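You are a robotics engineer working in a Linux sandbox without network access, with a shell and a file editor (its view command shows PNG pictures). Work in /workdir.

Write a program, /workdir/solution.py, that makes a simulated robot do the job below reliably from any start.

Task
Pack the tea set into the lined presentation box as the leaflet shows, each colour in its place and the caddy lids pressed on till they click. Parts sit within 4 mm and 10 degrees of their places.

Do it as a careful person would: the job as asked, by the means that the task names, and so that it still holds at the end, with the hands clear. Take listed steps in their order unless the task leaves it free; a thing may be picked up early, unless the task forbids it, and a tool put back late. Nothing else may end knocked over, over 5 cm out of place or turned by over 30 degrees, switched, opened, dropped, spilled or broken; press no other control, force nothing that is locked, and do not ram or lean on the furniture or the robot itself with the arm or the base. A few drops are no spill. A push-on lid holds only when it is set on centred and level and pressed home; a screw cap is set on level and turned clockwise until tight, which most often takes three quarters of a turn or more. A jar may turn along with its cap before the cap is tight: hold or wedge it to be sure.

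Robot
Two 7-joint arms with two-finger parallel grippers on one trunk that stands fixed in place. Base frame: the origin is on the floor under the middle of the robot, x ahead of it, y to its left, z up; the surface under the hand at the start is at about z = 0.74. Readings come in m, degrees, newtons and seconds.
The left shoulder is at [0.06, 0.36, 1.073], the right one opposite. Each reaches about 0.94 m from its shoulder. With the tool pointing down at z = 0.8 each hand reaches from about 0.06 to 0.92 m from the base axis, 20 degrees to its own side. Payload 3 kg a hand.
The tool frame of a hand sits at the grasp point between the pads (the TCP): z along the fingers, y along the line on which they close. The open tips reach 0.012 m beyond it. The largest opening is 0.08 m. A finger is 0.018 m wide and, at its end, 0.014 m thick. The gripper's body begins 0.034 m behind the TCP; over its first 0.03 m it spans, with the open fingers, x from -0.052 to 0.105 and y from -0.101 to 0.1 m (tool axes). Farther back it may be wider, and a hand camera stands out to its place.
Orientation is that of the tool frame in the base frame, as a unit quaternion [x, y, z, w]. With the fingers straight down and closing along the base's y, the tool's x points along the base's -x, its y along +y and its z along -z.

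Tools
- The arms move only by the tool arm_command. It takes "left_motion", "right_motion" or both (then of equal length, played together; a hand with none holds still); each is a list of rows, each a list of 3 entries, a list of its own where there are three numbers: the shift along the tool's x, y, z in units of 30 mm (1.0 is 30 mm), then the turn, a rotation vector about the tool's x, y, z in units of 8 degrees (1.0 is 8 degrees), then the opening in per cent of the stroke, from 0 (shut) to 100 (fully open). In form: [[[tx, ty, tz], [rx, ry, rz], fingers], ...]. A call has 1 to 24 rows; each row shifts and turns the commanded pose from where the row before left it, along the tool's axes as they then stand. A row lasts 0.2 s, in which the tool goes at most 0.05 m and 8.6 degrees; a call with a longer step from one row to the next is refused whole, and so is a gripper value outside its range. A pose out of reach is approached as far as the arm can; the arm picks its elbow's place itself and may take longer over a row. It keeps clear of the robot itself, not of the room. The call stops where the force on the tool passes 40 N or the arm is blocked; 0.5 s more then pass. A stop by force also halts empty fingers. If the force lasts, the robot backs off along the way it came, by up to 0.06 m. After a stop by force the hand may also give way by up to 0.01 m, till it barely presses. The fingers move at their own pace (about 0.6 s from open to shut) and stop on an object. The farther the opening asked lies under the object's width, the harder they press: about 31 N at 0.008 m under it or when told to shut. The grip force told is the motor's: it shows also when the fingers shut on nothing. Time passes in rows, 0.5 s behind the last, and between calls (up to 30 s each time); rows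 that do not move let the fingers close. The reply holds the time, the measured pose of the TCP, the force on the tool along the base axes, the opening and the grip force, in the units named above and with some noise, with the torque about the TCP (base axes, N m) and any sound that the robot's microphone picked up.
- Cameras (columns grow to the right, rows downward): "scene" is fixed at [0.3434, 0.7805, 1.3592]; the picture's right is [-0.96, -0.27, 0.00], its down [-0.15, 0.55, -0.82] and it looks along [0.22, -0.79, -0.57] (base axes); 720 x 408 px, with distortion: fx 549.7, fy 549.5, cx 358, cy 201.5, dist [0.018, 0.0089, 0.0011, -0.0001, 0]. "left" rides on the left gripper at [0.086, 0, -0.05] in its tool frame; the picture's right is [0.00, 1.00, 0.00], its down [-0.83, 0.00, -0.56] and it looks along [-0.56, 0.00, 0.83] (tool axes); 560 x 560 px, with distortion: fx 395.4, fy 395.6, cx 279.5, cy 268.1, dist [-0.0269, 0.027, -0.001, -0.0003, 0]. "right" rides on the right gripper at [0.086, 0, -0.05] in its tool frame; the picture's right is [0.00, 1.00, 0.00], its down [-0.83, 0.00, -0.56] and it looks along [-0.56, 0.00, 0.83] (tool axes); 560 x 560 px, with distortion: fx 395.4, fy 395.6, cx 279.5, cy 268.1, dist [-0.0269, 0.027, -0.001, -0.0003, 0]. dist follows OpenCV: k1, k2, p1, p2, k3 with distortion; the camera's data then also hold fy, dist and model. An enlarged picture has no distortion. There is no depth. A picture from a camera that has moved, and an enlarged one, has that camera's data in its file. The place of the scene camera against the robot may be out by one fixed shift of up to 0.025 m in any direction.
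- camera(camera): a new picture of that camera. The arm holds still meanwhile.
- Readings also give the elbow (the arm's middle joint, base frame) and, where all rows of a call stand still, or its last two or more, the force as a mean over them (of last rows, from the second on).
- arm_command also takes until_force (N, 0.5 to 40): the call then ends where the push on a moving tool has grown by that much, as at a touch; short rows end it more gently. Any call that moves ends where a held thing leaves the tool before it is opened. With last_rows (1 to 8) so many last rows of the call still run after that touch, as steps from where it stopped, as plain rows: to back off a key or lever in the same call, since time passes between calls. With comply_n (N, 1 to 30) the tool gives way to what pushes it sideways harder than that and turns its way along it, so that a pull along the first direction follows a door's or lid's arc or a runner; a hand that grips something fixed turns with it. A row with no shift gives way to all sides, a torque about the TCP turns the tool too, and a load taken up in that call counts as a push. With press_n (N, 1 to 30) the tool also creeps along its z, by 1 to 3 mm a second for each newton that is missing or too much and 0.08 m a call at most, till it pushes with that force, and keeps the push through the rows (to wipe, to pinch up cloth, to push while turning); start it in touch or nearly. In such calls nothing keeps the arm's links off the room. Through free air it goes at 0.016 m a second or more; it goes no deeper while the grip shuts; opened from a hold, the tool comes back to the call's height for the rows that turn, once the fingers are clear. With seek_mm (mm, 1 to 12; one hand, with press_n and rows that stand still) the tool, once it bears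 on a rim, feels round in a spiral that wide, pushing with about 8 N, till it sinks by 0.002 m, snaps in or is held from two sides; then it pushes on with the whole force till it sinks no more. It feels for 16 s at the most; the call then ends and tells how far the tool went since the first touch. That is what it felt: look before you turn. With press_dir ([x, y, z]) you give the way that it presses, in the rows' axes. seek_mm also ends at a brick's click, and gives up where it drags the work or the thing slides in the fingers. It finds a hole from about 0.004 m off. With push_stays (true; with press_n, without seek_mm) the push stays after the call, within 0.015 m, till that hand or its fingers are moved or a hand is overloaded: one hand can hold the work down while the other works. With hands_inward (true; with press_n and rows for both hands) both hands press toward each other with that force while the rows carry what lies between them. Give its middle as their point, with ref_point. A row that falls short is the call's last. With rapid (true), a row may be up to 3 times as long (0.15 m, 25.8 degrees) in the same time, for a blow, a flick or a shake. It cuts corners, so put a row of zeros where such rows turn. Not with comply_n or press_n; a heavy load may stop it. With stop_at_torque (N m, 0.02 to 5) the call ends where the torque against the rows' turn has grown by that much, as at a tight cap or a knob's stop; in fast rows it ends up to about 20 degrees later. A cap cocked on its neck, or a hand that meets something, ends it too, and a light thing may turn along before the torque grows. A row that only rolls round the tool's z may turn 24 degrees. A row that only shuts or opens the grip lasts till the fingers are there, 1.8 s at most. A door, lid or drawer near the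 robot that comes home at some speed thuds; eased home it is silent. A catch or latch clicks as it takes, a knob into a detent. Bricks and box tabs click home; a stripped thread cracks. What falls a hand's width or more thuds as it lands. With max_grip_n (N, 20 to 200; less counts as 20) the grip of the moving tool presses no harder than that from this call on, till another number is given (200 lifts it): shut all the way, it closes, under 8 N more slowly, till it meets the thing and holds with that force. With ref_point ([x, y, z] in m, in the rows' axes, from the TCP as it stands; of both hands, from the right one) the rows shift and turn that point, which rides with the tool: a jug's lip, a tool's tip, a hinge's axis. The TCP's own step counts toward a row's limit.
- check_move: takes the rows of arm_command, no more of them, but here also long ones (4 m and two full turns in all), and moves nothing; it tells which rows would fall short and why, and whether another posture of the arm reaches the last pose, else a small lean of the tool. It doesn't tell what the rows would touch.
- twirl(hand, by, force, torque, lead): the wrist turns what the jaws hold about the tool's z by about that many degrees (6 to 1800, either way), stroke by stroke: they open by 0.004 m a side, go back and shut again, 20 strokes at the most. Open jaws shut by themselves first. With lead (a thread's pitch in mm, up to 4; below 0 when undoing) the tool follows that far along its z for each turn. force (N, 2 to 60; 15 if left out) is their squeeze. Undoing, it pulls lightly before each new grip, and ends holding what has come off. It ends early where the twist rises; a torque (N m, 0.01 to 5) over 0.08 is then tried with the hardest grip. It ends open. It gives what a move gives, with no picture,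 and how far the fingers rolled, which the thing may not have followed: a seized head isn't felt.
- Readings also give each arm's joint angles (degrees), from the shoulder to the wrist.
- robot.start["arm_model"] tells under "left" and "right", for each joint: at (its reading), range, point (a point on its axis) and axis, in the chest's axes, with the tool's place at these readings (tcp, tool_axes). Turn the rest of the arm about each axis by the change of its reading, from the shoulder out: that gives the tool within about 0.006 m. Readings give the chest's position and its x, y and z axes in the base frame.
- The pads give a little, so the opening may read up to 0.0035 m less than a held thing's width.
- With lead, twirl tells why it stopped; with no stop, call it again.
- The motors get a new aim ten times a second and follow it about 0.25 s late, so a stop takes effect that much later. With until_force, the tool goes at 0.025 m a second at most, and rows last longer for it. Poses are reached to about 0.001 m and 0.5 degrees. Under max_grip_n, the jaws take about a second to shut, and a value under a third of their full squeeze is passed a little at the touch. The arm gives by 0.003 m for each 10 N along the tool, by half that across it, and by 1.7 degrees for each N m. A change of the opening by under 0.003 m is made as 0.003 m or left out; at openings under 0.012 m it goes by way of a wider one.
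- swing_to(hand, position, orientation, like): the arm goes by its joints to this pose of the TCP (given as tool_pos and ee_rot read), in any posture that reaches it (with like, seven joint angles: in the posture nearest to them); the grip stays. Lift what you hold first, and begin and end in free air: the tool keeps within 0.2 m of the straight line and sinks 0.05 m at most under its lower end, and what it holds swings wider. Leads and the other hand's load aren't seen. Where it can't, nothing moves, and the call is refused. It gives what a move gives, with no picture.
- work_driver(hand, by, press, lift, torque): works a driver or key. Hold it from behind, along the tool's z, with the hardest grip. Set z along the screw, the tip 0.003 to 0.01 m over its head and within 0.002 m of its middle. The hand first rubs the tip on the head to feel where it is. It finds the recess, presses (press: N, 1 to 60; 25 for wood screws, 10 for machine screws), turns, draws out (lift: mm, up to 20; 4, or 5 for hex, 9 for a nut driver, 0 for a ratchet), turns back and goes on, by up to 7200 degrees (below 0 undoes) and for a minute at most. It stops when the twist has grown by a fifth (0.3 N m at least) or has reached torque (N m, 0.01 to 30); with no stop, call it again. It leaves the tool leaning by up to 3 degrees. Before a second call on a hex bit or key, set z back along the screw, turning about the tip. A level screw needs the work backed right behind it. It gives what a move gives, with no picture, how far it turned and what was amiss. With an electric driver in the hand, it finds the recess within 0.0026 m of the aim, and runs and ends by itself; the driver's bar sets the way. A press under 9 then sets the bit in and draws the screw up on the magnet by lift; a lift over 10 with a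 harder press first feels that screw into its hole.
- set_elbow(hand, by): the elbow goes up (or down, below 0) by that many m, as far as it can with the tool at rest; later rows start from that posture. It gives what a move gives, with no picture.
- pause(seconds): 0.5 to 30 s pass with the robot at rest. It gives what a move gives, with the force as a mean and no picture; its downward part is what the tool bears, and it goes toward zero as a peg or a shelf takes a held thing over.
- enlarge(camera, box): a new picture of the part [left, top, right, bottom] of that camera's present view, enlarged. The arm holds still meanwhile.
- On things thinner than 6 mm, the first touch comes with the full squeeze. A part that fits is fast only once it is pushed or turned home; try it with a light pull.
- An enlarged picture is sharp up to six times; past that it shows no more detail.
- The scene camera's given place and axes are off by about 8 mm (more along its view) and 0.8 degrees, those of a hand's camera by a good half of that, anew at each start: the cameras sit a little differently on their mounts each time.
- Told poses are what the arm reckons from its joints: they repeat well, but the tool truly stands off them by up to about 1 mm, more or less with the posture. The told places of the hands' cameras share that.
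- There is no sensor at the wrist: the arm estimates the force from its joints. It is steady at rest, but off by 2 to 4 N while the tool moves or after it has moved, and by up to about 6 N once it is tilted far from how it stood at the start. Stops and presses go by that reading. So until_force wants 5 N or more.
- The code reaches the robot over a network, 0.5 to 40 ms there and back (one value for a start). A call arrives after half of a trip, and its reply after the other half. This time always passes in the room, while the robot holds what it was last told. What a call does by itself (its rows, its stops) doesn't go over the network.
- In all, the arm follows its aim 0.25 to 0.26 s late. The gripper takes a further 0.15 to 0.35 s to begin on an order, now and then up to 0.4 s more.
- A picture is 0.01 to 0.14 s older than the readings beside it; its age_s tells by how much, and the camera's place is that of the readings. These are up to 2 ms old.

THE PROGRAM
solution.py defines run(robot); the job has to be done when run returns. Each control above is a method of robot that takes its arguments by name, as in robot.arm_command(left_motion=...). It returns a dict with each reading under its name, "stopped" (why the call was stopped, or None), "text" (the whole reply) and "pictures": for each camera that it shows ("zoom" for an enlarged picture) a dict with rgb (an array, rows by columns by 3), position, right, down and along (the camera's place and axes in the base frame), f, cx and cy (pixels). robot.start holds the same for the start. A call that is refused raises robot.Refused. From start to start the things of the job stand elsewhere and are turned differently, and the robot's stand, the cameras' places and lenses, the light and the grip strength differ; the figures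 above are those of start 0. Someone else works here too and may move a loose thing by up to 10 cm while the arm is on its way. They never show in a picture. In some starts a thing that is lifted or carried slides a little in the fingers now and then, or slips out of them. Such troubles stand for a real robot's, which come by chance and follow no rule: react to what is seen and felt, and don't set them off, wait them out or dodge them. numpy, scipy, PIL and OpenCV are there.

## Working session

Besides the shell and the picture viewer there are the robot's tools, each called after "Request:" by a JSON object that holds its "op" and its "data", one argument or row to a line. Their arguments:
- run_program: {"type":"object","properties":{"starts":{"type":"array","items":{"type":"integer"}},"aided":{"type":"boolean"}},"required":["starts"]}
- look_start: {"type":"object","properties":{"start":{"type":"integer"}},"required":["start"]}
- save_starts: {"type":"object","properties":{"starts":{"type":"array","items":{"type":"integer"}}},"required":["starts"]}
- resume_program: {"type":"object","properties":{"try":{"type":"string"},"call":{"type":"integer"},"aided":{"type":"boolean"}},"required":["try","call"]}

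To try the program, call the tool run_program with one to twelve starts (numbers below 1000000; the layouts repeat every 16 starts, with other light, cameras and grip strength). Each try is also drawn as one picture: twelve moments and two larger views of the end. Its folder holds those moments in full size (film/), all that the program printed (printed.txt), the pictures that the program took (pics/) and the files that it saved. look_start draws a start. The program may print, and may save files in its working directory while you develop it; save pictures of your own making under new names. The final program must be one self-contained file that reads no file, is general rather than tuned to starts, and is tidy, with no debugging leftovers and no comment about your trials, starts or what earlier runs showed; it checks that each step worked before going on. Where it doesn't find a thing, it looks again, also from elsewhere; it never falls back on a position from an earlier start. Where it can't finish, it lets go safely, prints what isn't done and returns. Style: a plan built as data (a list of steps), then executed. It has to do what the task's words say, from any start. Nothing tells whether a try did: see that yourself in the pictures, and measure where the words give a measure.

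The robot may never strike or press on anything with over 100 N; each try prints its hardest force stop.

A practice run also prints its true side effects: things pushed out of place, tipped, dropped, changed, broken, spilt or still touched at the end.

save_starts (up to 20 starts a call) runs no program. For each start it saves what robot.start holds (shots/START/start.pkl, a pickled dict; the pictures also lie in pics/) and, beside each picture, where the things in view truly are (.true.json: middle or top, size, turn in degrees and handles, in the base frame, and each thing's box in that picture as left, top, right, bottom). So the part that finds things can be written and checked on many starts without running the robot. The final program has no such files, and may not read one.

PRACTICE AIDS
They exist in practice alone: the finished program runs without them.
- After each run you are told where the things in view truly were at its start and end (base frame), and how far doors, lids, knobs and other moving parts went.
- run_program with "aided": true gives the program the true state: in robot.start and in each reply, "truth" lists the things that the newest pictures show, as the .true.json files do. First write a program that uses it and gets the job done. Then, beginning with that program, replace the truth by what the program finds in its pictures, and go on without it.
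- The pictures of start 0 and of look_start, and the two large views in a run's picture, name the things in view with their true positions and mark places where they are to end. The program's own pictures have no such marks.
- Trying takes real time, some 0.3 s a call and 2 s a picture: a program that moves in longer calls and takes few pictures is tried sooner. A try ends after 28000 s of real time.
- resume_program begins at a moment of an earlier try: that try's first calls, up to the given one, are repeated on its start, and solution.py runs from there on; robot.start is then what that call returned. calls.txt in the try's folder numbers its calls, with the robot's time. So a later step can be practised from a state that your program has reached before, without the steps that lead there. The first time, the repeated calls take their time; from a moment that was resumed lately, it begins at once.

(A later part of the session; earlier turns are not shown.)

```bash
cd /workdir && cat src/30_scene.py
```

```text
# ---------------------------------------------------------------------------
# The scene: where everything is
# ---------------------------------------------------------------------------

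TABLE_HEIGHT = 0.74
WORK_AREA = (0.28, -0.56), (1.02, 0.50)
SIDE_TABLE = (0.2, -0.11, -0.28)
RACK_FLOOR = 5 * MM
RISE = [0, 0, 2 * MM, 0, 0, 0]
TILTED = 7


class Trouble(Exception):
    """Something did not go as expected; the job looks again and goes on from what it finds."""


class Thing:
    def __init__(self, name, sort, colour=None):
        self.name, self.kind, self.shape, self.colour = name, sort, sort.shape, colour
        self.pose = None        # where it was last seen
        self.lost = True        # it is not there any more, or has not been seen yet
        self.held = False
        self.base = None        # the thing in or on which it sits, once it is packed
        self.clicked = False

    @property
    def place(self):
        return self.pose[:3, 3]

    @property
    def middle(self):
        return apply(self.pose, self.shape.height / 2 * UP)

    @property
    def fallen(self):
        return lean_of(self.pose) > TILTED

    def skin(self):
        return apply(self.pose, self.shape.skin)


def colour_error(found, expected):
    """About 1 where a colour is too far off to be the expected one."""
    error = np.linalg.norm((found - expected) / [0.6, 0.2 + 0.25 * abs(expected[1]), 0.17])
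    return error if np.isfinite(error) else 9.0


def best_turn(sort, pose, views, lead=0.0):
    """The pose turned about its own axis so that the part's marks show best, if that is better by the lead."""
    if not sort.marks or not views:
        return pose
    turns = np.arange(0, 360, 3 if isinstance(sort.shape, Round) else 180)
    poses, answer = pose @ level(0, 0, 0, turns), np.zeros(len(turns))
    shares = np.array([1 / np.linalg.norm(view.origin - pose[:3, 3]) for view in views])
    for (points, weights), (view, share) in itertools.product(sort.marks, zip(views, shares / shares.sum())):
        pixels = view.project(points @ poses[:, :3, :3].transpose(0, 2, 1) + pose[:3, 3])
        values, shown = (view.sample(pixels) / view.eye.wood @ weights).mean(1), view.shows(pixels).all(1)
        if shown.any():
            answer += share * shown * (values - np.median(values[shown]))
    if len(turns) > 2:
        answer = gaussian_filter1d(answer, 1.5, mode="wrap") - gaussian_filter1d(answer, 10, mode="wrap")
    return poses[answer.argmax()] if answer.max() > answer[0] + lead else pose


class Scene:
    def __init__(self):
        self.table = TABLE_HEIGHT
        self.parts = {name: Thing(name, *look) for name, look in PARTS.items()}
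        self.box, self.leaflet, self.rack = Thing("box", BOX), Thing("leaflet", LEAFLET), Thing("rack", RACK)
        self.clutter = np.zeros((0, 3))     # the rough outline of whatever else stands about
        self.taken = np.zeros((0, 2))       # places that are not bare table

    def __getitem__(self, name):
        return self.box if name == "box" else self.parts[name]

    def known(self, but=None):
        things = [self.box, self.leaflet, self.rack, *self.parts.values()]
        return [thing for thing in things if not (thing.lost or thing.held or thing is but)]

    def obstacles(self, but=None):
        return np.vstack([thing.skin() for thing in self.known(but)])

    def over_box(self, points, margin=0.0):
        return (np.abs(apply(inverse(self.box.pose), points)[..., :2]) < BOX.shape.half + margin).all(-1)

    def seat(self, step, poses=None):
        """Where a step's part belongs, with its base where it is or at one of the given poses."""
        x, y, z, turn = step.seat
        base = self[step.base].pose if poses is None else poses[self[step.base]]
        return level(*apply(base, np.array([x, y, z]) * MM), yaw_of(self.box.pose) + turn)

    def move(self, thing, pose):
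        """Note a thing's new pose; what sits in it goes along."""
        for rider in self.parts.values():
            if rider.base is thing:
                self.move(rider, pose @ inverse(thing.pose) @ rider.pose)
        thing.pose, thing.lost = pose, False

    # -- measuring a thing whose place is roughly known

    def vessel(self, thing, pose):
        """The part on which a thing at this pose sits, if there is one."""
        return next((other for other in self.known(but=thing) if other.colour and overlap(other, pose[:3, 3])
                     and other.place[2] < pose[2, 3] - other.shape.height / 2), None)

    def floor(self, thing, pose):
        """The height below which the outline of a thing at this pose is hidden by what it sits in."""
        if vessel := self.vessel(thing, pose):
            return vessel.place[2] + vessel.shape.height - 2 * MM
        if thing is not self.box and self.over_box(pose[:3, 3]):
            return self.table + Case.LINING + MM
        racked = thing.kind is COASTER and lean_of(pose) < TILTED and pose[2, 3] > self.table + RACK_FLOOR / 2
        return self.table + RACK.shape.height if racked else 0.0

    def clear_view(self, view, thing, pose):
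        """The view without what stands in front of a thing at this pose."""
        view, vessel = view.copy(), self.vessel(thing, pose)
        distance = np.linalg.norm((pose[:3, 3] - view.origin)[:2])
        for other in self.known(but=thing):
            if other is self.box:
                hides = not self.over_box(pose[:3, 3]) and self.over_box(np.linspace(pose[:3, 3], view.origin)).any()
            elif other in (self.leaflet, self.rack, vessel):
                hides = False
            else:
                hides = (thing is self.box or overlap(other, pose[:3, 3])
                         or np.linalg.norm((other.place - view.origin)[:2]) < distance)
            if hides:
                skin = other.skin()
                view.blank(skin[skin[:, 2] >= self.floor(other, other.pose) - 2 * MM])
        return view

    def measure(self, thing, views, freedom, pose=None):
        """Fit a thing near a pose, or turned round there if its marks say so. Another part's colour scores nothing."""
        pose = thing.pose if pose is None else pose
        views = [self.clear_view(view, thing, pose) for view in views if view.covers(pose, thing.shape.span)]
        match = fit(thing.shape, pose, views, freedom, floor=self.floor(thing, pose))
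        lead, margin = (0.1, -0.04) if thing.kind is PITCHER or thing.kind is POT_LID else (0, 0.02)
        turned = best_turn(thing.kind, match.pose, views, lead)
        if abs(wrap(yaw_of(turned) - yaw_of(match.pose))) > 5:
            other = fit(thing.shape, turned, views, freedom, floor=self.floor(thing, pose))
            match = other if other.score > match.score + margin else match
        return match._replace(score=0.0) if match.seen and self.mistaken(thing, match.pose, views) else match

    def mistaken(self, thing, pose, views):
        """Whether the views show another part's colour at this pose."""
        if not thing.colour:
            return False
        found = tint(views, apply(pose, thing.kind.paint))
        errors = [colour_error(found, other.colour) for other in self.parts.values() if other.kind is thing.kind]
        return colour_error(found, thing.colour) > 1.3 and min(errors) < 0.6

    def remeasure(self, thing, views):
        """Measure a loose part again. Tells whether it was there."""
        if thing.fallen:
            match = fit(thing.shape, thing.pose, views, on_table(3 * MM, 5), thing.middle, self.floor(thing, thing.pose))
        else:
            match = self.measure(thing, views, standing(thing.kind, 4 * MM))
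        thing.lost = match.score < 0.5 or match.seen < 0.25
        if not thing.lost:
            self.move(thing, match.pose)
        return not thing.lost

    def measure_box(self, views):
        """Measure the box again, ever farther from where it was. Tells whether it may still be there."""
        pose = raised(self.box.pose, self.table - self.box.place[2])
        for shift in np.array([2, 6, 14]) * MM:
            match = self.measure(self.box, views, on_table(shift, 250 * shift) + [RISE], pose)
            if match.score > 0.8:
                break
        if match.score > 0.8 and match.seen > 0.08:
            self.move(self.box, match.pose)
        return match.score > 0.8 or match.seen < 0.08

    def measure_held(self, thing, view, hold):
        """A held part's pose in the tool's frame, or None. It may have slid down between the pads, and swung."""
        pose, pivot, across = view.tool @ hold, view.tool[:3, 3], view.tool[:3, 1]
        ahead = unit(np.cross(across, UP))
        slips = np.array([np.r_[MM * ahead, 0, 0, 0], np.r_[MM * np.cross(across, ahead), 0, 0, 0],
                          np.r_[0, 0, 0, np.radians(across)]])
        spin = [np.r_[0, 0, 0, pose[:3, 2]] * (0.06 if isinstance(thing.shape, Round) else 0.02)]
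        freedom = [*2.2 * slips, np.r_[1.2 * MM * across, 0, 0, 0]] + (spin if thing.kind.turns else [])

        def best_of(starts):
            matches = [fit(thing.shape, twisted(pose, np.dot(start, slips), pivot), [view], freedom, pivot)
                       for start in itertools.product(*starts)]
            return max(matches, key=lambda match: match.score)

        best = best_of([[0], [0], [0]])
        for doubt, margin, starts in ((0.93, 0.06, [[0], range(3, 19, 3), [0]]),
                                      (0.72, 0.12, [(-4, 0, 4), range(0, 17, 4), range(-20, 21, 5)])):
            if best.score < doubt and (slid := best_of(starts)).score > best.score + margin:
                best = slid
        return inverse(view.tool) @ best.pose if best.score > 0.55 else None

    def sits_right(self, step, views):
        """Whether the views show a packed part at its seat; None if they leave that open."""
        part, seat = self[step.part], self.seat(step)
        start, freedom = level(*seat[:3, 3], yaw_of(part.pose)), standing(part.kind, 3 * MM)
        if part.kind is COASTER:    # the slot holds its foot, but lets it lean
            freedom = on_table(MM, 1) + [np.r_[0, 0, 0, np.radians(6) * start[:3, 1]]]
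        match = self.measure(part, views, freedom, start)
        for height in np.array([3, 7, 11]) * MM if match.score < 0.9 else ():
            higher = self.measure(part, views, freedom + [RISE], raised(start, height))
            if higher.score > match.score + 0.1 and higher.pose[2, 3] > seat[2, 3]:
                match = higher
        if match.seen < 0.2:
            return None
        if match.score < 0.45:
            return False
        self.move(part, match.pose)
        off = inverse(seat) @ match.pose
        middle = apply(off, part.shape.height / 2 * UP)
        turn = min((abs(wrap(yaw_of(off) - turn)) for turn in part.kind.turns or ()), default=0)
        play = (3.2 if step.base == "box" else 5) * MM      # a vessel has some play of its own
        if np.linalg.norm(middle[:2]) > play or off[2, 3] > 3 * MM or turn > (16 if part.kind is POT_LID else 8):
            return False
        return match.score > 0.62 or None

    def review(self, views):
        """Measure the box again, and those loose parts that the views should show."""
        if not self.measure_box(views):
            self.move(self.box, self.find_box(views).pose)
        for thing in self.known():
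            if thing.colour and not thing.base and self.measure(thing, views, standing(thing.kind, MM)).seen > 0.7:
                self.remeasure(thing, views)

    def settle(self, part, match, views):
        """Note where a lost part has turned up. If it seems to stand on a known level, or to lie on one, it does."""
        pose = right_way_up(match.pose[None], part.kind.spins, UP)[0]
        middle, lowest = apply(pose, part.shape.height / 2 * UP), apply(pose, part.shape.hull)[:, 2].min()
        if part.pose is None:       # it has been taken for clutter so far
            self.clutter = self.clutter[np.linalg.norm((self.clutter - middle)[:, :2], axis=1) > part.shape.span + 0.02]
        levels = (Case.FLOOR, Case.LINING) if self.over_box(middle) else (0, RACK_FLOOR)[:1 + (part.kind is COASTER)]
        ground = min(self.table + np.array(levels), key=lambda height: abs(height - lowest))
        if abs(lowest - ground) < 4 * MM:
            pose = raised(pose, max(0, ground - lowest))
            upright = self.measure(part, views, standing(part.kind, 2 * MM), level(*middle[:2], ground, yaw_of(pose)))
            if lean_of(pose) < 2 * TILTED and upright.score > match.score - 0.1:
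                pose = upright.pose
        self.move(part, pose)

    # -- searching

    def find_box(self, views):
        chart = Chart(*WORK_AREA, 4 * MM)
        field = edge_field(views, chart, self.table + Case.LINING)
        poses = propose(BOX.shape, field, chart, self.table, 3, np.arange(0, 360, 4))
        matches = [fit(BOX.shape, pose, views, on_table(8 * MM, 2)) for pose in poses]
        best = max(matches, key=lambda match: match.score * min(match.seen, 1), default=None)
        if not best or best.score < 0.2:
            raise Trouble("the box was not found")
        return best

    def find_leaflet(self, views):
        chart = Chart(*WORK_AREA, 4 * MM)
        poses = propose(LEAFLET.shape, edge_field(views, chart, self.table + 5 * MM), chart, self.table, 12,
                        np.arange(-40, 41, 2))
        freedom = [[8 * MM, 0, 0, 0, 0, 0], [0, 60 * MM, 0, 0, 0, 0], [0, 0, 0, 0, 0, 0.025]]
        matches = [fit(LEAFLET.shape, pose, views, freedom) for pose in poses]
        best = max(matches, key=lambda match: match.score * min(match.seen, 1), default=None)
        if best and best.score > 0.55:
            self.move(self.leaflet, fit(LEAFLET.shape, best.pose, views, on_table(12 * MM, 0.5)).pose)

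    def sightings(self, sort, views, chart, fields, foot):
        """Matches of one kind of part standing at this height, each with its colour."""
        top = round(foot + sort.shape.plan[0][0, 2], 3)
        if top not in fields:
            fields[top] = edge_field(views, chart, top)
        yaws = np.arange(0, 180, 4) if isinstance(sort.shape, Angular) else [0]
        for pose in propose(sort.shape, fields[top], chart, foot, 28 if sort is CUP else 14, yaws):
            in_box = self.over_box(pose[:3, 3])
            if in_box != (foot > self.table + RACK_FLOOR + MM):
                continue
            pose = best_turn(sort, pose, views)
            match = fit(sort.shape, pose, views, standing(sort, 2.5 * MM), floor=in_box * (self.table + Case.LINING))
            if match.score > (0.68 if in_box else 0.5) and match.seen > 0.45:
                yield match, tint(views, apply(match.pose, sort.paint))

    def search(self, things, views, area, in_box=False):
        """Share the best sightings out among lost parts: one spot each, the nearer to where it was, the better."""
        chart, fields, offers = Chart(*area, 1.5 * MM), {}, []
        for sort in {id(thing.kind): thing.kind for thing in things}.values():
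            feet = (Case.FLOOR, Case.LINING) if in_box else (0, RACK_FLOOR) if sort is COASTER else (0,)
            for foot in feet:
                for match, colour in self.sightings(sort, views, chart, fields, self.table + foot):
                    offers += [(thing, match, colour) for thing in things if thing.kind is sort]
        spots, best = [], {}
        for thing, match, colour in offers:
            place = match.pose[:3, 3]
            if colour_error(colour, thing.colour) > 1 or any(
                    overlap(other, place) for other in self.known() if other.colour):
                continue
            away = np.linalg.norm((place - (self.box if thing.pose is None else thing).place)[:2])
            worth = 1 + match.score - 0.3 * colour_error(colour, thing.colour) - 2 * away * (thing.kind is CUP)
            spot = next((k for k, other in enumerate(spots) if np.linalg.norm(other - place[:2]) < 14 * MM), len(spots))
            if spot == len(spots):
                spots.append(place[:2])
            key = things.index(thing), spot
            if worth > best.get(key, (0,))[0]:
                best[key] = worth, match.pose
        table = np.zeros((len(things), len(spots)))
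        for key, (worth, _) in best.items():
            table[key] = worth
        return [(things[key[0]], best[key][1]) for key in zip(*linear_sum_assignment(-table)) if key in best]

    def find_rack(self):
        """The rack lies under the coasters."""
        poses = [thing.pose for thing in self.known() if thing.kind is COASTER]
        if poses:
            self.move(self.rack, level(*np.mean(poses, 0)[:2, 3], self.table, yaw_of(poses[0])))

    def take_stock(self, views):
        """Calibrate each camera on the box, then find the leaflet, the parts and whatever else stands about."""
        groups = [[view for view in views if view.eye is eye] for eye in dict.fromkeys(view.eye for view in views)]
        poses = []
        for group in groups:
            match = calibrate(group, BOX.shape, self.find_box(group).pose, 0.01)
            if match.score < 0.7:
                raise Trouble("the box was not found")
            poses.append(match.pose)
        if abs(np.mean(poses, 0)[2, 3] - self.table) > 3 * MM:
            self.table = np.mean(poses, 0)[2, 3]
        for group, pose in zip(groups, poses):
            self.move(self.box, calibrate(group, BOX.shape, raised(pose, self.table - pose[2, 3]), 0).pose)
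            self.learn_wood(group)
        self.find_leaflet(views)
        for part, pose in self.search(list(self.parts.values()), views, WORK_AREA):
            self.move(part, pose)
        self.find_rack()
        self.carve(views)

    def learn_wood(self, views):
        """The table's colour in one camera's pictures."""
        grid = np.stack(np.meshgrid(np.arange(0.33, 0.85, 0.02), np.arange(-0.36, 0.38, 0.02), self.table), -1)
        grid = grid.reshape(-1, 3)[~self.over_box(grid.reshape(-1, 3), 0.03)]
        views[0].eye.wood = np.median(np.vstack([colours(view, grid) for view in views]), 0)

    def carve(self, views):
        """Outline whatever else stands about: the space through which no view sees a bare table top."""
        chart = Chart(np.array(WORK_AREA[0]) - 0.06, np.array(WORK_AREA[1]) + 0.04, 6 * MM)
        cells = chart.places(*np.indices(chart.shape))
        explained = cKDTree(self.obstacles()[:, :2]).query(cells, distance_upper_bound=0.02)[0] < 13 * MM
        heights, cross = self.table + np.arange(0, 0.2, 0.012), cv2.getStructuringElement(cv2.MORPH_CROSS, (3, 3))
        bare = np.array([np.any([bare_tops(view, chart, height) for view in views], 0) for height in heights])
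        solid = np.any([cv2.morphologyEx(np.uint8(~explained & ~wood), cv2.MORPH_OPEN, cross) for wood in bare[:2, 0]], 0)
        self.taken = cells[solid]
        solid &= ~verge(solid)
        footprint, layers = cv2.dilate(np.uint8(solid), cross) > 0, []
        for height, (wood, grey) in zip(heights, bare):
            borne = cv2.dilate(np.uint8(solid), cross, iterations=2) > 0
            solid = borne & footprint & ~wood & ~(grey & (cells[..., 1] > 0))
            wide = cv2.dilate(np.uint8(solid), cross)
            shell = cells[wide > cv2.erode(wide, cross)]
            layers.append(np.c_[shell, np.full(len(shell), height + 6 * MM)])
        self.clutter = np.vstack(layers)


def bare_tops(view, chart, height):
    """Where on a level plane a view sees through to the wooden table, and where to the grey one on its left."""
    flat, seen = view.flatten(chart, height)
    hue = np.log((flat + 8) / (view.eye.wood + 8)) @ OPPONENT
    glare = (flat[..., 0] > 235) & (flat[..., 2] < flat[..., 0] - 25) & (flat[..., 1] > 190)
    return (seen & (glare | (np.abs(hue) < [0.9, 0.07, 0.11]).all(2)),
            seen & (np.abs(hue - SIDE_TABLE) < [0.25, 0.05, 0.07]).all(2))


def verge(solid):
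    """The strip of a chart just beyond the table's near and left edges, where nothing stands."""
    rows, columns = np.indices(solid.shape)
    near, left = np.argmax(solid.mean(1) < 0.6), solid.shape[1] - np.argmax(solid.mean(0)[::-1] < 0.6)
    return (rows < near + 2) | ((columns >= left - 2) & (columns < left + 6))


def standing(sort, shift):
    """The freedom of a part that stands upright."""
    return on_table(shift, 15 if sort is TEAPOT else 5 if sort.turns else 0)


def overlap(thing, place):
    """Whether a sighting at this place is just the known thing."""
    return np.linalg.norm((thing.place - place)[:2]) < (12 if thing.kind is COASTER else 20) * MM
```

```bash
cd /workdir && cat src/70_job.py
```

```text
# ---------------------------------------------------------------------------
# The job
# ---------------------------------------------------------------------------

# Each hand's views of the table: (x, y toward its own side, distance, yaw, elevation)
SURVEY = [(0.58, 0.48, 0.42, 0, 72), (0.45, 0.24, 0.42, 0, 80), (0.78, 0.27, 0.45, 0, 62),
          (0.76, 0.03, 0.46, -25, 60), (0.50, 0.00, 0.40, -70, 75), (0.80, 0.02, 0.40, -185, 88),
          (0.82, 0.32, 0.40, -170, 88), (0.74, 0.50, 0.40, -150, 88), (0.60, 0.50, 0.40, -75, 70)]
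# Views of one place: (yaw, elevation)
GLANCES = [(0, 75), (-75, 75), (-165, 85), (0, 58), (40, 65), (-40, 62), (-120, 80), (-25, 48), (25, 48)]
# Shifts at which to try a part that catches on the rim of its seat, in mm: (ahead, aside) as the hand sees it
PECKS = [(0, 0), (2.4, 0), (-2.4, 0), (0, 1.8), (0, -1.8), (4.8, 0), (-4.8, 0), (2, 2), (-2, 2), (-2, -2), (2, -2)]

POISE = 28 * MM         # a held part and its seat are looked at this far above where the two first touch
CLICK_N = 28
TRIES = 7


class Job:
    def __init__(self, robot):
        self.hands = [Hand(robot, "left"), Hand(robot, "right")]
        self.scene = Scene()
        self.planner = Planner(self.scene, self.hands)
        self.setbacks = dict.fromkeys(PLAN, 0)

    # -- getting about and looking

    def go(self, hand, tool):
        hand.raise_elbow()
        hand.follow(self.planner.room().route(hand.arm, hand.tool, tool, hand.boxes(), bool(hand.load)))

    def park(self, hand):
        if not hand.near(hand.home, 0.02, 10):
            self.go(hand, hand.home)
        if hand.wound_up():
            hand.unwind()

    def travel(self, hand, tool):
        """Take one hand somewhere, with the other out of its way."""
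        self.park(self.planner.other(hand))
        if hand.wound_up():
            self.park(hand)
        self.go(hand, tool)

    def view_from(self, hand, tool):
        self.travel(hand, tool)
        view = hand.look()
        if hand.load:
            view.blank(apply(hand.tool, corners(hand.boxes()[-1], 4 * MM)))
        return view

    def survey(self, shift=0.0):
        views = []
        for hand in self.hands:
            hand.opening = FULL_OPENING
            views += [self.view_from(hand, hand.viewpoint([x + shift, y * hand.arm.side, self.scene.table], *angle))
                      for x, y, *angle in SURVEY]
        return views

    def glance(self, place, count, hand=None, distance=0.33):
        """A few views of one place, from different sides."""
        hand = hand or min(self.hands, key=lambda hand: np.linalg.norm(hand.arm.shoulder - place))
        hand.opening = hand.opening if hand.load else FULL_OPENING
        tools = np.array([hand.viewpoint(place, distance, *angle) for angle in GLANCES])
        price = hand.arm.strain(tools) + 9 * (self.planner.room().body_gap(hand.arm, tools, 0.03) < 0.02)
        return [self.view_from(hand, tool) for tool in tools[price < 3][:count]]

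    def take_stock(self):
        for shift in (0.0, -0.04, 0.02):
            try:
                return self.scene.take_stock(self.survey(shift))
            except Trouble as trouble:
                print(f"{trouble}; looking again")
        raise Trouble("the table could not be made out")

    def searches(self, part):
        """Views in which to look for a part, and their area: round where it last was, then all over the table."""
        if part.pose is not None:
            yield self.glance(part.middle, 3), (part.middle[:2] - 0.22, part.middle[:2] + 0.22)
        yield self.survey(-0.02), WORK_AREA

    def find(self, step):
        """Look for a lost part, and make sure of it from close by."""
        part = self.scene[step.part]
        for views, area in self.searches(part):
            self.scene.review(views)
            for guess in guesses(self.scene, part, views, area):
                spot = apply(guess, part.shape.height / 2 * UP)
                close = self.glance(spot, 4, distance=0.22)
                match = pin_down(self.scene, part, close if len(close) > 2 else close + views, spot, [guess])
                if match.score > 0.7 and merit(match) > 30:
                    self.scene.settle(part, match, close)
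                    if self.ready(step) and alike(part.pose, self.scene.seat(step), 4 * MM, 180) and not part.fallen:
                        part.base = self.scene[step.base] if self.scene.sits_right(step, close) else None
                    return
        raise Trouble(f"the {part.name} was not found")

    # -- taking a part up

    def approach(self, pick):
        """Look at the part from just off its grasp and choose the grasp again, till the choice stands."""
        part = self.scene[pick.step.part]
        for _ in range(3):
            hand, hand.opening, before = pick.hand, pick.opening, part.pose
            if not self.scene.remeasure(part, [self.view_from(hand, raised(pick.tool, HOVER, pick.way))]):
                raise Trouble(f"the {part.name} is not where it was")
            if part.fallen:
                return pick._replace(tool=part.pose @ inverse(before) @ pick.tool)
            again = self.planner.direct(pick.step) if pick.direct else self.planner.relay(pick.step)
            if not again or again.price > pick.price + REGRIP_PRICE:
                break
            pick = again
            if pick.hand is hand and hand.near(raised(pick.tool, HOVER), 15 * MM, 12):
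                return pick
        raise Trouble(f"the {part.name} needs another grasp")

    def take(self, pick):
        hand, part = pick.hand, self.scene[pick.step.part]
        if abs(pick.opening - hand.opening) > MM:
            hand.grip(pick.opening)
        if not hand.close_on(pick):
            self.planner.failed.append(pick.tool)
            part.lost = True
            raise Trouble(f"the {part.name} could not be gripped")
        hand.load, part.held = Load(pick.step, part, pick.grasps, pick.hold), True
        hand.lift(0.03)

    def hand_over(self, giver, pick):
        """Pass the held part to the other hand, whose pick is given in the giver's frame."""
        taker, part = pick.hand, giver.load.part
        tool = meeting(giver.arm, taker.arm, pick.tool, MEETING)[1]
        pick, taker.opening = pick._replace(tool=tool @ pick.tool, way=-(tool @ pick.tool)[:3, 2]), pick.opening
        self.park(taker)
        for hand, pose in ((giver, tool), (taker, backed(pick.tool, HOVER))):
            self.go(hand, pose_of(hand.wing(pose)))
            hand.meets = True
            hand.follow([hand.arm.stance(pose)])
        if not taker.close_on(pick):
            raise Trouble(f"the {part.name} could not be passed to the other hand")
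        giver.load, taker.load = None, Load(pick.step, part, pick.grasps, pick.hold)
        giver.grip(giver.width + GIVING_PLAY)
        giver.draw_back()
        taker.draw_back()

    def right(self, hand):
        """Stand up a fallen part that the hand holds; it goes from hand to hand till one of them can."""
        step, part = hand.load[:2]
        for _ in range(2):
            self.sight_load(hand)
            move = self.planner.righting(step, hand, *hand.load[2:], self.planner.ideal(step))
            if not isinstance(move, Pick):
                break
            self.hand_over(hand, move)
            hand = move.hand
        if part.kind is COASTER:
            return self.pack(hand)
        self.set_aside(hand)
        part.lost = True

    # -- setting it down

    def let_go(self, hand, opening, pose):
        part, hand.load = hand.load.part, None
        part.held = False
        self.scene.move(part, pose)
        hand.grip(opening)
        hand.lift(HOVER)

    def sight_load(self, hand):
        """Measure how the hand holds its part. Gives the picture without the part, or None if it wasn't made out."""
        view, part = hand.look(), hand.load.part
        hold = self.scene.measure_held(part, view, hand.load.hold)
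        if hold is None:
            return None
        hand.load = hand.load._replace(hold=hold)
        view.blank(apply(hand.tool @ hold, part.shape.skin * 1.04))
        return view

    def set_aside(self, hand):
        """Stand the held part on a free spot of the table, or else back where it came from."""
        if not hand.load.grasps.rough:
            self.sight_load(hand)
        step, part, grasps, hold = hand.load
        for tries_left in (3, 2, 1, 0):
            put = tries_left and self.planner.rest(step, hand, grasps, hold, self.planner.ideal(step))
            put = put or self.planner.lay(step, hand, grasps, hold)
            tool = put.pose @ inverse(hold)
            self.travel(hand, raised(tool, 0.05))
            if not hand.lower(raised(tool, 14 * MM), 5 * MM) or not tries_left:
                hand.lower(raised(tool, -5 * MM), 2.5 * MM)
                return self.let_go(hand, put.opening, put.pose)
            self.scene.taken = np.vstack([self.scene.taken, put.pose[:2, 3]])
            hand.lift(0.04)

    def sight_base(self, hand, view):
        """Measure what the held part goes into. Tells whether the view showed it where it had been."""
        base = self.scene[hand.load.step.base]
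        if base is self.scene.box:
            return self.scene.measure_box([view])
        match = self.scene.measure(base, [view], standing(base.kind, 3 * MM) + [RISE])
        if match.score > 0.5:
            self.scene.move(base, match.pose)
        return match.score > 0.5

    def seek_base(self, hand):
        """Look from farther off for the box, and for the vessel in it that is to take the held part."""
        views = self.glance(self.scene.box.place, 2, hand)
        self.scene.review(views)
        for step in PLAN:
            if step.part == hand.load.step.base:
                self.confirm(step, views)

    def insert(self, hand, put, again):
        """Lower the held part into its seat; after a miss, try round that as well. Tells whether it went in."""
        step, seat = hand.load.step, put.pose @ inverse(hand.load.hold)
        aside = unit(seat[:3, 1] * [1, 1, 0])
        deep = max(put.drop + 2.5 * MM, (0.6 if again or step.click else 0.3) * step.entry * MM)
        for peck in PECKS if again else PECKS[:1]:
            tool = frame(np.eye(3), np.dot(peck, [np.cross(aside, UP), aside]) * MM) @ seat
            over = raised(tool, (step.entry + 6) * MM)
            if any(peck):
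                hand.lift(over[2, 3] + 3 * MM - hand.tool[2, 3])
            if hand.lower(over, 5 * MM):
                break
            hand.lower(raised(tool, put.drop or -2.5 * MM), 2 * MM)
            if hand.tool[2, 3] - seat[2, 3] < deep:
                return True
        return False

    def pack(self, hand):
        step, part, grasps, _ = hand.load
        misses, sought = 0, False

        def poise():
            put = self.planner.seat(step, hand, grasps, hand.load.hold)
            return put, put and raised(put.pose, step.entry * MM + POISE) @ inverse(hand.load.hold)

        for _ in range(5):
            put, above = poise()
            if not put or misses == 3:
                break
            self.travel(hand, above)
            view = self.sight_load(hand)
            if not view:
                break
            if not self.sight_base(hand, view) and not sought:
                sought = True
                self.seek_base(hand)
            put, above = poise()
            if put and hand.near(above, 8 * MM, 5):
                hand.heard = ""
                if self.insert(hand, put, again=misses > 0):
                    self.let_go(hand, put.opening, put.pose)
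                    part.base, part.clicked = self.scene[step.base], hand.clicked()
                    self.confirm(step, [hand.look()])
                    return self.press(step) if step.click else None
                misses += 1
                hand.lift(above[2, 3] - hand.tool[2, 3])
        raise Trouble(f"the {part.name} did not go in")

    def confirm(self, step, views):
        """Make sure that a packed part sits at its seat, with more views if these leave a doubt."""
        part = self.scene[step.part]
        self.scene.measure_box(views)
        if self.scene.sits_right(step, views):
            return
        views = self.glance(part.place + part.shape.height / 2 * UP, 3, distance=0.19)
        self.scene.measure_box(views)
        if self.scene.sits_right(step, views) is False:
            part.base = None
            self.scene.remeasure(part, views)
            raise Trouble(f"the {part.name} does not sit right")

    def press(self, step):
        """Press a lid that sits on its caddy with the shut fingers, till it clicks."""
        lid, push = self.scene[step.part], self.planner.push(step)
        if not push:
            raise Trouble(f"there is no way to press the {lid.name}")
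        hand, hand.opening, hand.heard = push.hand, 0, ""
        self.travel(hand, raised(push.tool, 0.03))
        hand.lower(raised(push.tool, 4 * MM), 5 * MM)
        hand.slide([raised(push.tool, -CLICK_N * 0.65 * MM)], MM, CLICK_N)
        hand.lift(HOVER)
        lid.clicked = lid.clicked or hand.clicked()
        self.confirm(step, [hand.look()])
        if not lid.clicked:
            raise Trouble(f"the {lid.name} did not click")

    # -- working through the plan

    def free(self, hand, at_once):
        """Raise a hand clear of the things, and rid it of its load: at once where it is, or else on a free spot."""
        hand.draw_back()
        if hand.load and hand.holding() and at_once:
            hand.lower(raised(hand.tool, self.scene.table - hand.tool[2, 3]), 5 * MM)
            self.let_go(hand, hand.width + 8 * MM, hand.tool @ hand.load.hold)
        if hand.load and not hand.holding():
            part, pose, hand.load = hand.load.part, hand.tool @ hand.load.hold, None
            part.pose, part.lost, part.held = level(*pose[:2, 3], self.scene.table), True, False
        if hand.tool[2, 3] < self.scene.table + 0.1:
            hand.lift(self.scene.table + 0.12 - hand.tool[2, 3])
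        if hand.load:
            self.set_aside(hand)

    def attempt(self, task, *arguments):
        """Do a task, and tell whether that went well. After a setback both hands are made free again."""
        def recover(at_once):
            for hand in sorted(self.hands, key=lambda hand: bool(hand.load)):
                self.free(hand, at_once)

        actions = [(task, arguments)] + [(recover, [at_once]) for at_once in (False, False, True, True)]
        for number, (action, values) in enumerate(actions):
            try:
                action(*values)
                return number == 0
            except Trouble as trouble:
                print(trouble)
        return False

    def done(self, step):
        part = self.scene[step.part]
        return part.base is not None and (part.clicked or not step.click)

    def ready(self, step):
        return step.base == "box" or self.scene[step.base].base is not None

    def due(self, stage):
        """The steps of a stage that are not done, can be done, and have not been given up."""
        return [step for step in PLAN if step.stage == stage and not self.done(step) and self.ready(step)
                and self.setbacks[step] < TRIES]

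    def carry_out(self, pick):
        pick = self.approach(pick)
        self.take(pick)
        if pick.direct:
            self.pack(pick.hand)
        elif pick.hand.load.part.fallen:
            self.right(pick.hand)
        else:
            self.set_aside(pick.hand)

    def try_pick(self, pick, step):
        went_well = self.attempt(self.carry_out, pick)
        self.setbacks[step] += 0.5 * (not pick.direct) if went_well else 1

    def work(self, stage):
        """Pack the parts of one stage, after fetching those of later stages that it would shut in."""
        while (pick := self.planner.early(stage)) and self.setbacks[pick.step] < 2:
            self.try_pick(pick, pick.step)
        while steps := self.due(stage):
            loose = [step for step in PLAN if not self.scene[step.part].base and self.setbacks[step] < TRIES]
            if step := next((step for step in loose if self.scene[step.part].lost), None):
                self.setbacks[step] += 0.25 if self.attempt(self.find, step) else TRIES / 3
            elif pick := self.planner.tidy(loose, steps):
                self.try_pick(pick, pick.step)
            elif step := next((step for step in steps if self.scene[step.part].base), None):
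                self.setbacks[step] += 2 * (not self.attempt(self.press, step))
            elif pick := self.planner.choose(steps):
                self.try_pick(pick, pick.step if pick.step in steps else steps[0])
            else:
                print(f"there is no way to take the {steps[0].part}")
                self.setbacks[steps[0]] += TRIES / 2
                self.scene[steps[0].part].lost = True

    def inspect(self):
        """Look the box over; a part that does not sit right is due again."""
        views = self.glance(self.scene.box.place, 3)
        self.scene.review(views)
        covered = [part.base for part in self.scene.parts.values()]
        for step in PLAN:
            if self.scene[step.part].base and self.scene[step.part] not in covered:
                self.attempt(self.confirm, step, views)

    def execute(self):
        stages = sorted({step.stage for step in PLAN})
        self.take_stock()
        for _ in range(4):
            for stage in stages:
                self.work(stage)
            self.inspect()
            if not any(map(self.due, stages)):
                break

    def withdraw(self):
        for hand in self.hands:
            hand.opening = FULL_OPENING
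            self.park(hand)


def run(robot):
    job = Job(robot)
    job.attempt(job.execute)
    job.attempt(job.withdraw)
    left = [step.part for step in PLAN if not job.done(step)]
    print("Not done: " + ", ".join(left) if left else "The tea set is packed.")
```

```bash
cd /workdir && cat src/60_hand.py src/50_planner.py
```

```text
# ---------------------------------------------------------------------------
# A hand: its moves, its grip and its camera
# ---------------------------------------------------------------------------

FULL_OPENING = WIDEST * MM
CAMERA_PLACE, CAMERA_SQUINT = np.array([86, 0, -50]) * MM, 34.2
TOUCH_N = 7

# grasps: the family of grasps that holds the part;  hold: the part's pose in the tool's frame
Load = namedtuple("Load", "step part grasps hold")


def grips(grasps, width):
    """Whether shut fingers that stand this wide hold their part."""
    return max(MM, grasps.width - 5 * MM) < width < grasps.width + (12 if grasps.rough else 4) * MM


class Hand:
    def __init__(self, robot, name):
        self.robot, self.name, self.eye, self.load = robot, name, Eye(), None
        self.arm = Arm(np.add(robot.start["chest position"], robot.start["arm_model"][name]["point"][0]))
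        self.home = pose_of(np.array([0.38, 0.47 * self.arm.side, 1.08, 0, 0, 0]))
        self.opening, self.heard, self.meets = FULL_OPENING, "", False
        self.read(robot.start)

    def read(self, reply):
        self.tool = frame(Rotation.from_quat(reply[self.name + "_ee_rot"]).as_matrix(), reply[self.name + "_tool_pos"])
        self.width, self.elbow = reply[self.name + "_grip_width"], np.array(reply[self.name + "_elbow"])
        self.joints = reply[self.name + "_joint angles"]
        self.heard += reply.get("heard") or ""

    def near(self, tool, distance, angle):
        return alike(self.tool, tool, distance, angle)

    def effort(self, tools, stay=0.4):
        """A small price for going to each pose, so that of equal choices the nearest one wins."""
        change = self.arm.stance(tools) - self.arm.stance(self.tool)
        way, turn = np.linalg.norm(change[..., :2], axis=-1), np.linalg.norm(change[..., 3:], axis=-1)
        return way + turn / 500 + stay * ((way > 0.01) | (turn > 4))

    def holding(self):
        return grips(self.load.grasps, self.width)

    def clicked(self):
        return "snap" in self.heard or "click" in self.heard

    def boxes(self):
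        """The fingers and their load, in the tool's frame."""
        if not self.load:
            return finger_boxes(max(self.width, self.opening))
        return np.vstack([finger_boxes(self.width), [bounds(apply(self.load.hold, self.load.part.shape.skin))]])

    def raise_elbow(self):
        """Bring the elbow back up if it has swung out to one side."""
        wrist, elbow = self.arm.posture(self.tool)[0], self.elbow - self.arm.shoulder
        side = unit(np.cross(UP, wrist))
        if abs(elbow @ side) > 0.5 * elbow @ np.cross(unit(wrist), side):
            with contextlib.suppress(self.robot.Refused):
                self.read(self.robot.set_elbow(hand=self.name, by=0.3))

    def wound_up(self):
        """Whether an arm with an empty hand has come to hold its shoulder joints half a turn round."""
        return not self.load and abs(self.joints[2]) > 100

    def unwind(self):
        with contextlib.suppress(self.robot.Refused):
            self.read(self.robot.swing_to(hand=self.name, position=self.tool[:3, 3].tolist(),
                                          orientation=Rotation.from_matrix(self.tool[:3, :3]).as_quat().tolist(),
                                          like=self.robot.start[self.name + "_joint angles"]))

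    def play(self, poses, **options):
        """Go through these poses, a row each, while they are in reach. Tells whether the arm was stopped on the way."""
        steps = inverse(np.vstack([[self.tool], poses[:-1]])) @ poses
        turns = np.degrees(Rotation.from_matrix(steps[:, :3, :3]).as_rotvec())
        fingers = 0.0 if self.load else float(min(100, 100 * self.opening / FULL_OPENING))
        rows = [[(step[:3, 3] / 0.03).tolist(), (turn / 8).tolist(), fingers] for step, turn in zip(steps, turns)]
        for first in range(0, len(rows), 24):
            try:
                reply = self.robot.arm_command(**{self.name + "_motion": rows[first:first + 24]}, **options)
            except self.robot.Refused as refusal:
                raise Trouble(f"a move was refused: {refusal}") from refusal
            self.read(reply)
            if self.load and not self.holding():
                raise Trouble(f"the {self.load.part.name} slipped out of the fingers")
            if reply["stopped"] or not self.near(poses[:first + 24][-1], 12 * MM, 5):
                break
        return bool(reply["stopped"])

    def follow(self, stances, stride=0.045):
        """Go through free air by way of these stances, with a short rest at each, and make sure of the arrival."""
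        goal = pose_of(stances[-1])
        for _ in range(3):
            way = [self.arm.stance(self.tool)]
            for stance in stances:
                if np.abs((stance - way[-1]) / [MM, MM, MM, 1, 1, 1]).max() > 1:
                    way += [*between(way[-1], stance, stride, 7.2), stance]
            if self.play(pose_of(np.array(way[1:] + way[-1:]))):
                raise Trouble("the hand met something on its way")
            if self.near(goal, 3 * MM, 1.5):
                return
            if not self.near(goal, 0.05, 20):
                break
            stances = stances[-1:]
        raise Trouble("the hand did not get to where it was sent")

    def lift(self, height, stride=0.012):
        self.follow([self.arm.stance(raised(self.tool, height))], stride)

    def slide(self, poses, stride, force=TOUCH_N):
        """Go gently through these poses till something is felt. Tells whether something was."""
        stances = self.arm.stance(np.array([self.tool, *poses]))
        way = np.vstack([between(a, b, stride, 2) for a, b in zip(stances, stances[1:])])
        return self.play(pose_of(way), until_force=force)

    def lower(self, tool, stride, force=TOUCH_N, way=UP):
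        """Get right above a pose, or off it another way, and go to it. Tells whether something was felt."""
        return self.slide([raised(tool, max(0, (self.tool - tool)[:3, 3] @ way - MM), way), tool], stride, force)

    def close_on(self, pick):
        """Go the last of the way to a grasp and shut the fingers. Tells whether they hold the part."""
        felt = (self.lower(raised(pick.tool, 26 * MM, pick.way), 5 * MM, way=pick.way)
                or self.lower(pick.tool, 3 * MM, way=pick.way))
        if felt and (self.tool - pick.tool)[:3, 3] @ pick.way > 2 * MM:
            return False
        self.grip(0)
        if grips(pick.grasps, self.width):
            return True
        self.grip(pick.opening)
        return False

    def wing(self, tool):
        """The stance on the hand's own side, with the fingers down, from which it swings in to meet the other."""
        x, _, z, yaw = self.arm.stance(tool)[:4]
        return np.array([x, 0.26 * self.arm.side, z + 0.03, yaw, 0, 0])

    def draw_back(self):
        """Leave the meeting with the other hand."""
        if self.meets:
            self.follow([self.arm.stance(backed(self.tool, HOVER))], 0.015)
            self.follow([self.wing(self.tool)])
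            self.meets = False

    def grip(self, opening):
        self.opening = opening
        self.play(self.tool[None])

    def look(self):
        """A picture, taken once the arm has come to rest."""
        picture = self.robot.camera(camera=self.name)["pictures"][self.name]
        return View(picture, self.eye, self.tool, self.width)

    def viewpoint(self, target, distance, yaw, elevation):
        """The tool pose from which the camera looks down at a target; the yaw counts toward the arm's own side."""
        rotation = attitude([yaw * self.arm.side, 90 - elevation - CAMERA_SQUINT, 0])
        along = turn_matrix([0, -CAMERA_SQUINT, 0])[:, 2]
        return frame(rotation, target - rotation @ (CAMERA_PLACE + distance * along))


# ---------------------------------------------------------------------------
# Choosing the next move
# ---------------------------------------------------------------------------

# A pick is a way to take a part up; if it isn't direct, the part is set down on the table to be taken anew.
# The hand comes to it from above, or else from the given way.
Pick = namedtuple("Pick", "price step hand grasps tool hold opening way direct", defaults=(UP, False))
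# A put is a way to set the held part down at a pose; it is let go `drop` above that.
Put = namedtuple("Put", "price pose opening drop")

REGRIP_PRICE, HAND_OVER_PRICE = 3.0, 5.0
HOVER = 70 * MM         # a part is looked at from this far off its grasp
GIVING_PLAY = 7 * MM
MEETING = (0.55, 0.0, TABLE_HEIGHT + 0.23)      # where the hands pass a part


def cheapest(options):
    return min((option for option in options if option and np.isfinite(option.price)),
               key=lambda option: option.price, default=None)


class Planner:
    def __init__(self, scene, hands):
        self.scene, self.hands = scene, hands
        self.failed = []        # tool poses at which a part could not be taken

    def other(self, hand):
        return self.hands[1 - self.hands.index(hand)]

    def room(self, part=None, packed=(), without=()):
        """The room round a part as it is now, or as it will be once some steps are done."""
        poses = {thing: thing.pose for thing in self.scene.known(but=part) if thing not in without}
        for step in packed:
            if self.scene[step.part] is not part:
                poses[self.scene[step.part]] = self.scene.seat(step, poses)
        return Room(self.scene, poses)

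    def seats(self, step, turns):
        """The poses at which a step's part may be let go, and how far above its seat they are."""
        drops = np.repeat(sorted({0, step.slack * MM}), len(turns))
        return self.scene.seat(step) @ level(0, 0, 0, np.resize(turns, len(drops))), drops

    def rate_picks(self, part, hand, grasps, room):
        tools = part.pose @ grasps.tools
        price, opening = room.rate(hand.arm, tools, grasps)
        live = np.isfinite(price)
        if grasps.rough and live.any():
            swept = np.minimum(gaps(room.points, (tools @ grasps.holds)[live], [bounds(part.shape.skin)], MM),
                               gaps(room.points, tools[live], finger_boxes(grasps.width + grasps.plays[-1] / 2), MM))
            price[live] += np.interp(swept / MM, [-6, 0], [8, 0], left=np.inf)
        if part.fallen and live.any():
            price += (180 - lean_of(tools)) / 25
            price[live] += sum(room.rate(hand.arm, backed(tools[live], back), grasps)[0] for back in (0.03, HOVER)) / 5
        for tool in self.failed:
            price += 4 * alike(tools, tool, 0.02, 25)
        return price + grasps.prices + hand.effort(tools), opening

    def rate_seat(self, step, hand, grasps, room):
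        """The price of packing the part with each of these grasps."""
        turns = self.scene[step.part].kind.turns
        poses, drops = self.seats(step, turns or (0,))
        prices = np.min([room.rate(hand.arm, raised(pose, drop) @ grasps.tools, grasps, True)[0] + 0.7 * (drop > 0)
                         for pose, drop in zip(poses, drops)], 0)
        return prices if turns else np.full(len(prices), prices.min())

    def search(self, step, room, onward, limit=np.inf):
        """The cheapest pick below a limit, where onward(hand, grasps, prices) adds the price of what follows."""
        part, best = self.scene[step.part], None
        for grasps, hand in itertools.product(part.kind.clasps() if part.fallen else part.kind.grasps, self.hands):
            if grasps.prices.min() >= limit:
                break
            price, opening = self.rate_picks(part, hand, grasps, room)
            if price.min() < limit:
                price = price + onward(hand, grasps, price)
            k = price.argmin()
            if price[k] < limit:
                limit, tool = price[k], part.pose @ grasps.tools[k]
                best = Pick(limit, step, hand, grasps, tool, grasps.holds[k], opening[k],
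                            -tool[:3, 2] if part.fallen else UP)
        return best

    def any_pick(self, step, room):
        return self.search(step, room, lambda *_: 0)

    def direct(self, step):
        part = self.scene[step.part]
        room = self.room(part)
        pick = None if part.fallen else self.search(step, room, lambda hand, grasps, _: (
            np.inf if grasps.rough else self.rate_seat(step, hand, grasps, room)))
        return pick and pick._replace(direct=True)

    def ideal(self, step):
        """The hand and grasp that will pack a step's part best; the tool is given in the part's frame."""
        part = self.scene[step.part]
        room, best = self.room(part, [other for other in PLAN if other.stage < step.stage]), None
        for grasps, hand in itertools.product(part.kind.grasps, self.hands):
            if not grasps.rough and not (best and grasps.prices.min() >= best.price):
                price = grasps.prices + self.rate_seat(step, hand, grasps, room)
                k = price.argmin()
                best = cheapest([best, Pick(price[k], step, hand, grasps, grasps.tools[k], grasps.holds[k], None)])
        return best

    def relay(self, step, limit=np.inf):
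        """The best way to bring a part to where it is easier to take, and to set it upright if it has fallen."""
        part, ideal = self.scene[step.part], self.ideal(step)
        extra = REGRIP_PRICE + (ideal.price if ideal else 0)

        def onward(hand, grasps, prices):
            put = (self.righting if part.fallen else self.rest)(step, hand, grasps, grasps.holds[prices.argmin()], ideal)
            return np.where(np.arange(len(prices)) == prices.argmin(), put.price if put else np.inf, np.inf)

        pick = self.search(step, self.room(part), onward, limit - extra)
        return pick and pick._replace(price=pick.price + extra)

    def seat(self, step, hand, grasps, hold):
        """The best way to pack the part that the hand holds; `hold` is the part's pose in the tool's frame."""
        part = self.scene[step.part]
        as_held = yaw_of(hand.tool @ hold) - yaw_of(self.scene.seat(step))
        poses, drops = self.seats(step, part.kind.turns or np.append(np.arange(0, 360, 5), as_held))
        tools = raised(poses, drops) @ inverse(hold)
        price, opening = self.room(part).rate(hand.arm, tools, grasps, True)
        return cheapest(map(Put, price + 0.7 * (drops > 0) + hand.effort(tools, stay=2.5), poses, opening, drops))

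    def push(self, step):
        """The best way to press a lid that sits on its caddy."""
        lid, options = self.scene[step.part], []
        room = self.room(lid)
        for pushes, hand in itertools.product(LID_PUSHES, self.hands):
            price = self.rate_picks(lid, hand, pushes, room)[0]
            options.append(Pick(price.min(), step, hand, pushes, lid.pose @ pushes.tools[price.argmin()], None, 0))
        return cheapest(options)

    def free_spots(self, part, room, hands):
        """Open places on the table, well apart, each with its price."""
        chart = Chart((0.36, -0.36), (0.82, 0.36), 0.015)
        spots = chart.places(*np.indices(chart.shape)).reshape(-1, 2)
        free = cKDTree(np.vstack([room.points[:, :2], self.scene.taken])).query(spots)[0] - part.shape.span
        price = np.interp(free, [0.015, 0.04, 0.08], [3, 0.8, 0], left=np.inf)
        price += np.linalg.norm(spots - part.place[:2], axis=1)
        for hand in hands:
            price += np.interp(np.linalg.norm(spots - hand.arm.shoulder[:2], axis=1), [0.35, 0.48, 0.72, 0.8],
                               [1, 0, 0, 1], right=np.inf)
        while np.isfinite(price.min()):
            spot = spots[price.argmin()]
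            yield spot, price.min()
            price[np.linalg.norm(spots - spot, axis=1) < 0.07] = np.inf

    def rest(self, step, hand, grasps, hold, ideal):
        """The best way to stand the held part on the table, for its ideal grasp to take it. A coaster would topple."""
        part, best = self.scene[step.part], None
        if part.kind is COASTER:
            return None
        room = self.room(part)
        spots = self.free_spots(part, room, [hand, ideal.hand] if ideal else [hand])
        for spot, spot_price in itertools.islice(spots, 10):
            if best and spot_price >= best.price - 0.3:
                break
            poses = level(*spot, self.scene.table, ALL_ROUND)
            price, opening = room.rate(hand.arm, poses @ inverse(hold), grasps, True)
            if ideal:
                onward = room.rate(ideal.hand.arm, poses @ ideal.tool, ideal.grasps)[0]
                price += onward if part.kind.turns else onward.min()
            price += spot_price + np.abs(wrap(ALL_ROUND - yaw_of(part.pose))) / 600
            best = cheapest([best, *map(Put, price, poses, opening, itertools.repeat(0))])
        return best

    def lay(self, step, hand, grasps, hold):
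        """A way to be rid of a part that can't be stood up: back where it came from, or as it hangs on a free spot."""
        part, hanging = self.scene[step.part], frame(attitude([-45 * hand.arm.side, 0, 0]), np.zeros(3)) @ hold
        room, height = self.room(part), self.scene.table - apply(hanging, part.shape.hull)[:, 2].min()
        poses = np.array([part.pose] + [level(*spot, height) @ hanging
                                        for spot, _ in itertools.islice(self.free_spots(part, room, [hand]), 1)])
        back = np.isfinite(room.rate(hand.arm, poses[:1] @ inverse(hold), grasps, True)[0][0])
        return Put(0, poses[0 if back else -1], grasps.width + grasps.plays[-1], 0)

    def take_over(self, step, giver, grasps, hold):
        """The best way for the other hand to take the held part; its tool is given in the giver's frame."""
        part, taker, best = self.scene[step.part], self.other(giver), None
        room, own = self.room(part), np.vstack([HAND_BOXES, finger_boxes(grasps.width + GIVING_PLAY)])
        trail = [[0, 0, -0.1], [0, 0, 0]]       # stretches a box over the way on which its hand comes or leaves
        for takes in part.kind.grasps:
            if takes.rough or best and takes.prices.min() + HAND_OVER_PRICE >= best.price:
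                continue
            onward = self.rate_seat(step, taker, takes, room).clip(max=8) if part.kind is COASTER else 0
            for spin, play in itertools.product(part.kind.spins, takes.plays[:2]):
                tools, boxes = hold @ spin @ takes.tools, np.vstack([HAND_BOXES, finger_boxes(takes.width + play)])
                gap = np.minimum(box_gaps(own, tools, boxes + trail), box_gaps(own + trail, tools, boxes))
                price = HAND_OVER_PRICE + takes.prices + onward + crowding(gap - 2 * MM) + crowding(play / 2)
                for k in price.argsort():
                    if price[k] >= (best.price if best else np.inf):
                        break
                    total = price[k] + meeting(giver.arm, taker.arm, tools[k], MEETING)[0]
                    best = cheapest([best, Pick(total, step, taker, takes, tools[k], takes.holds[k], takes.width + play)])
        return best

    def righting(self, step, hand, grasps, hold, ideal):
        """The next move with a fallen part in the hand: a put that stands it up, or the pick of the other hand."""
        put = (self.seat(step, hand, grasps, hold) if self.scene[step.part].kind is COASTER
               else self.rest(step, hand, grasps, hold, ideal))
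        return put if put and put.price < HAND_OVER_PRICE else cheapest([put, self.take_over(step, hand, grasps, hold)])

    def tidy(self, steps, due):
        """A pick for one of these parts that has fallen, or stands in the box out of its place."""
        for step in steps:
            part = self.scene[step.part]
            if not part.lost and (part.fallen or self.scene.over_box(part.middle)):
                pick = step in due and self.direct(step)
                if pick := pick or (step in due or part.kind is not COASTER) and self.relay(step):
                    return pick
        return None

    def early(self, stage):
        """A pick that fetches a later part now, because the packed box would be in the way of the hand by then."""
        for step in PLAN:
            part = self.scene[step.part]
            if step.stage > stage and part.base is None and not part.lost:
                then = self.any_pick(step, self.room(part, [other for other in PLAN if other.stage <= step.stage]))
                if not then or then.price > 7:
                    now = self.any_pick(step, self.room(part))
                    pick = now and (not then or now.price < then.price - 2) and self.relay(step)
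                    if pick:
                        return pick
        return None

    def unblock(self, step):
        """A pick that takes away a loose part which is in the way of the hand."""
        part = self.scene[step.part]
        loose = {self.scene[other.part]: other for other in PLAN if other is not step
                 and not self.scene[other.part].lost and self.scene[other.part].base is None}
        pick = self.any_pick(step, self.room(part, without=loose))
        for thing, other in loose.items() if pick else ():
            if gaps(thing.skin(), pick.tool[None], [*HAND_BOXES, *finger_boxes(pick.opening)], 7 * MM) < 4 * MM:
                away = self.relay(other)
                if away:
                    return away
        return None

    def deal(self, steps):
        """Share parts that are all alike out among their steps, so that each gets a seat that suits its grasp."""
        picks = [[self.direct(step._replace(part=other.part)) for other in steps] for step in steps]
        prices = [[pick.price if pick else 99 for pick in row] for row in picks]
        poses = [self.scene[step.part].pose for step in steps]
        for step, k in zip(steps, linear_sum_assignment(prices)[1]):
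            self.scene[step.part].pose = poses[k]

    def choose(self, steps):
        """The pick that gets on best with these steps: the first that is easy, or else the least hard."""
        if len(coasters := [step for step in steps if self.scene[step.part].kind is COASTER]) > 1:
            self.deal(coasters)
        options = []
        for step in steps:
            pick = self.direct(step)
            if not pick or pick.price > REGRIP_PRICE + 1:
                pick = self.relay(step, pick.price if pick else np.inf) or pick
            if pick and pick.price < 7:
                return pick
            options.append(pick)
        return cheapest(options) or next(filter(None, map(self.unblock, steps)), None)
```

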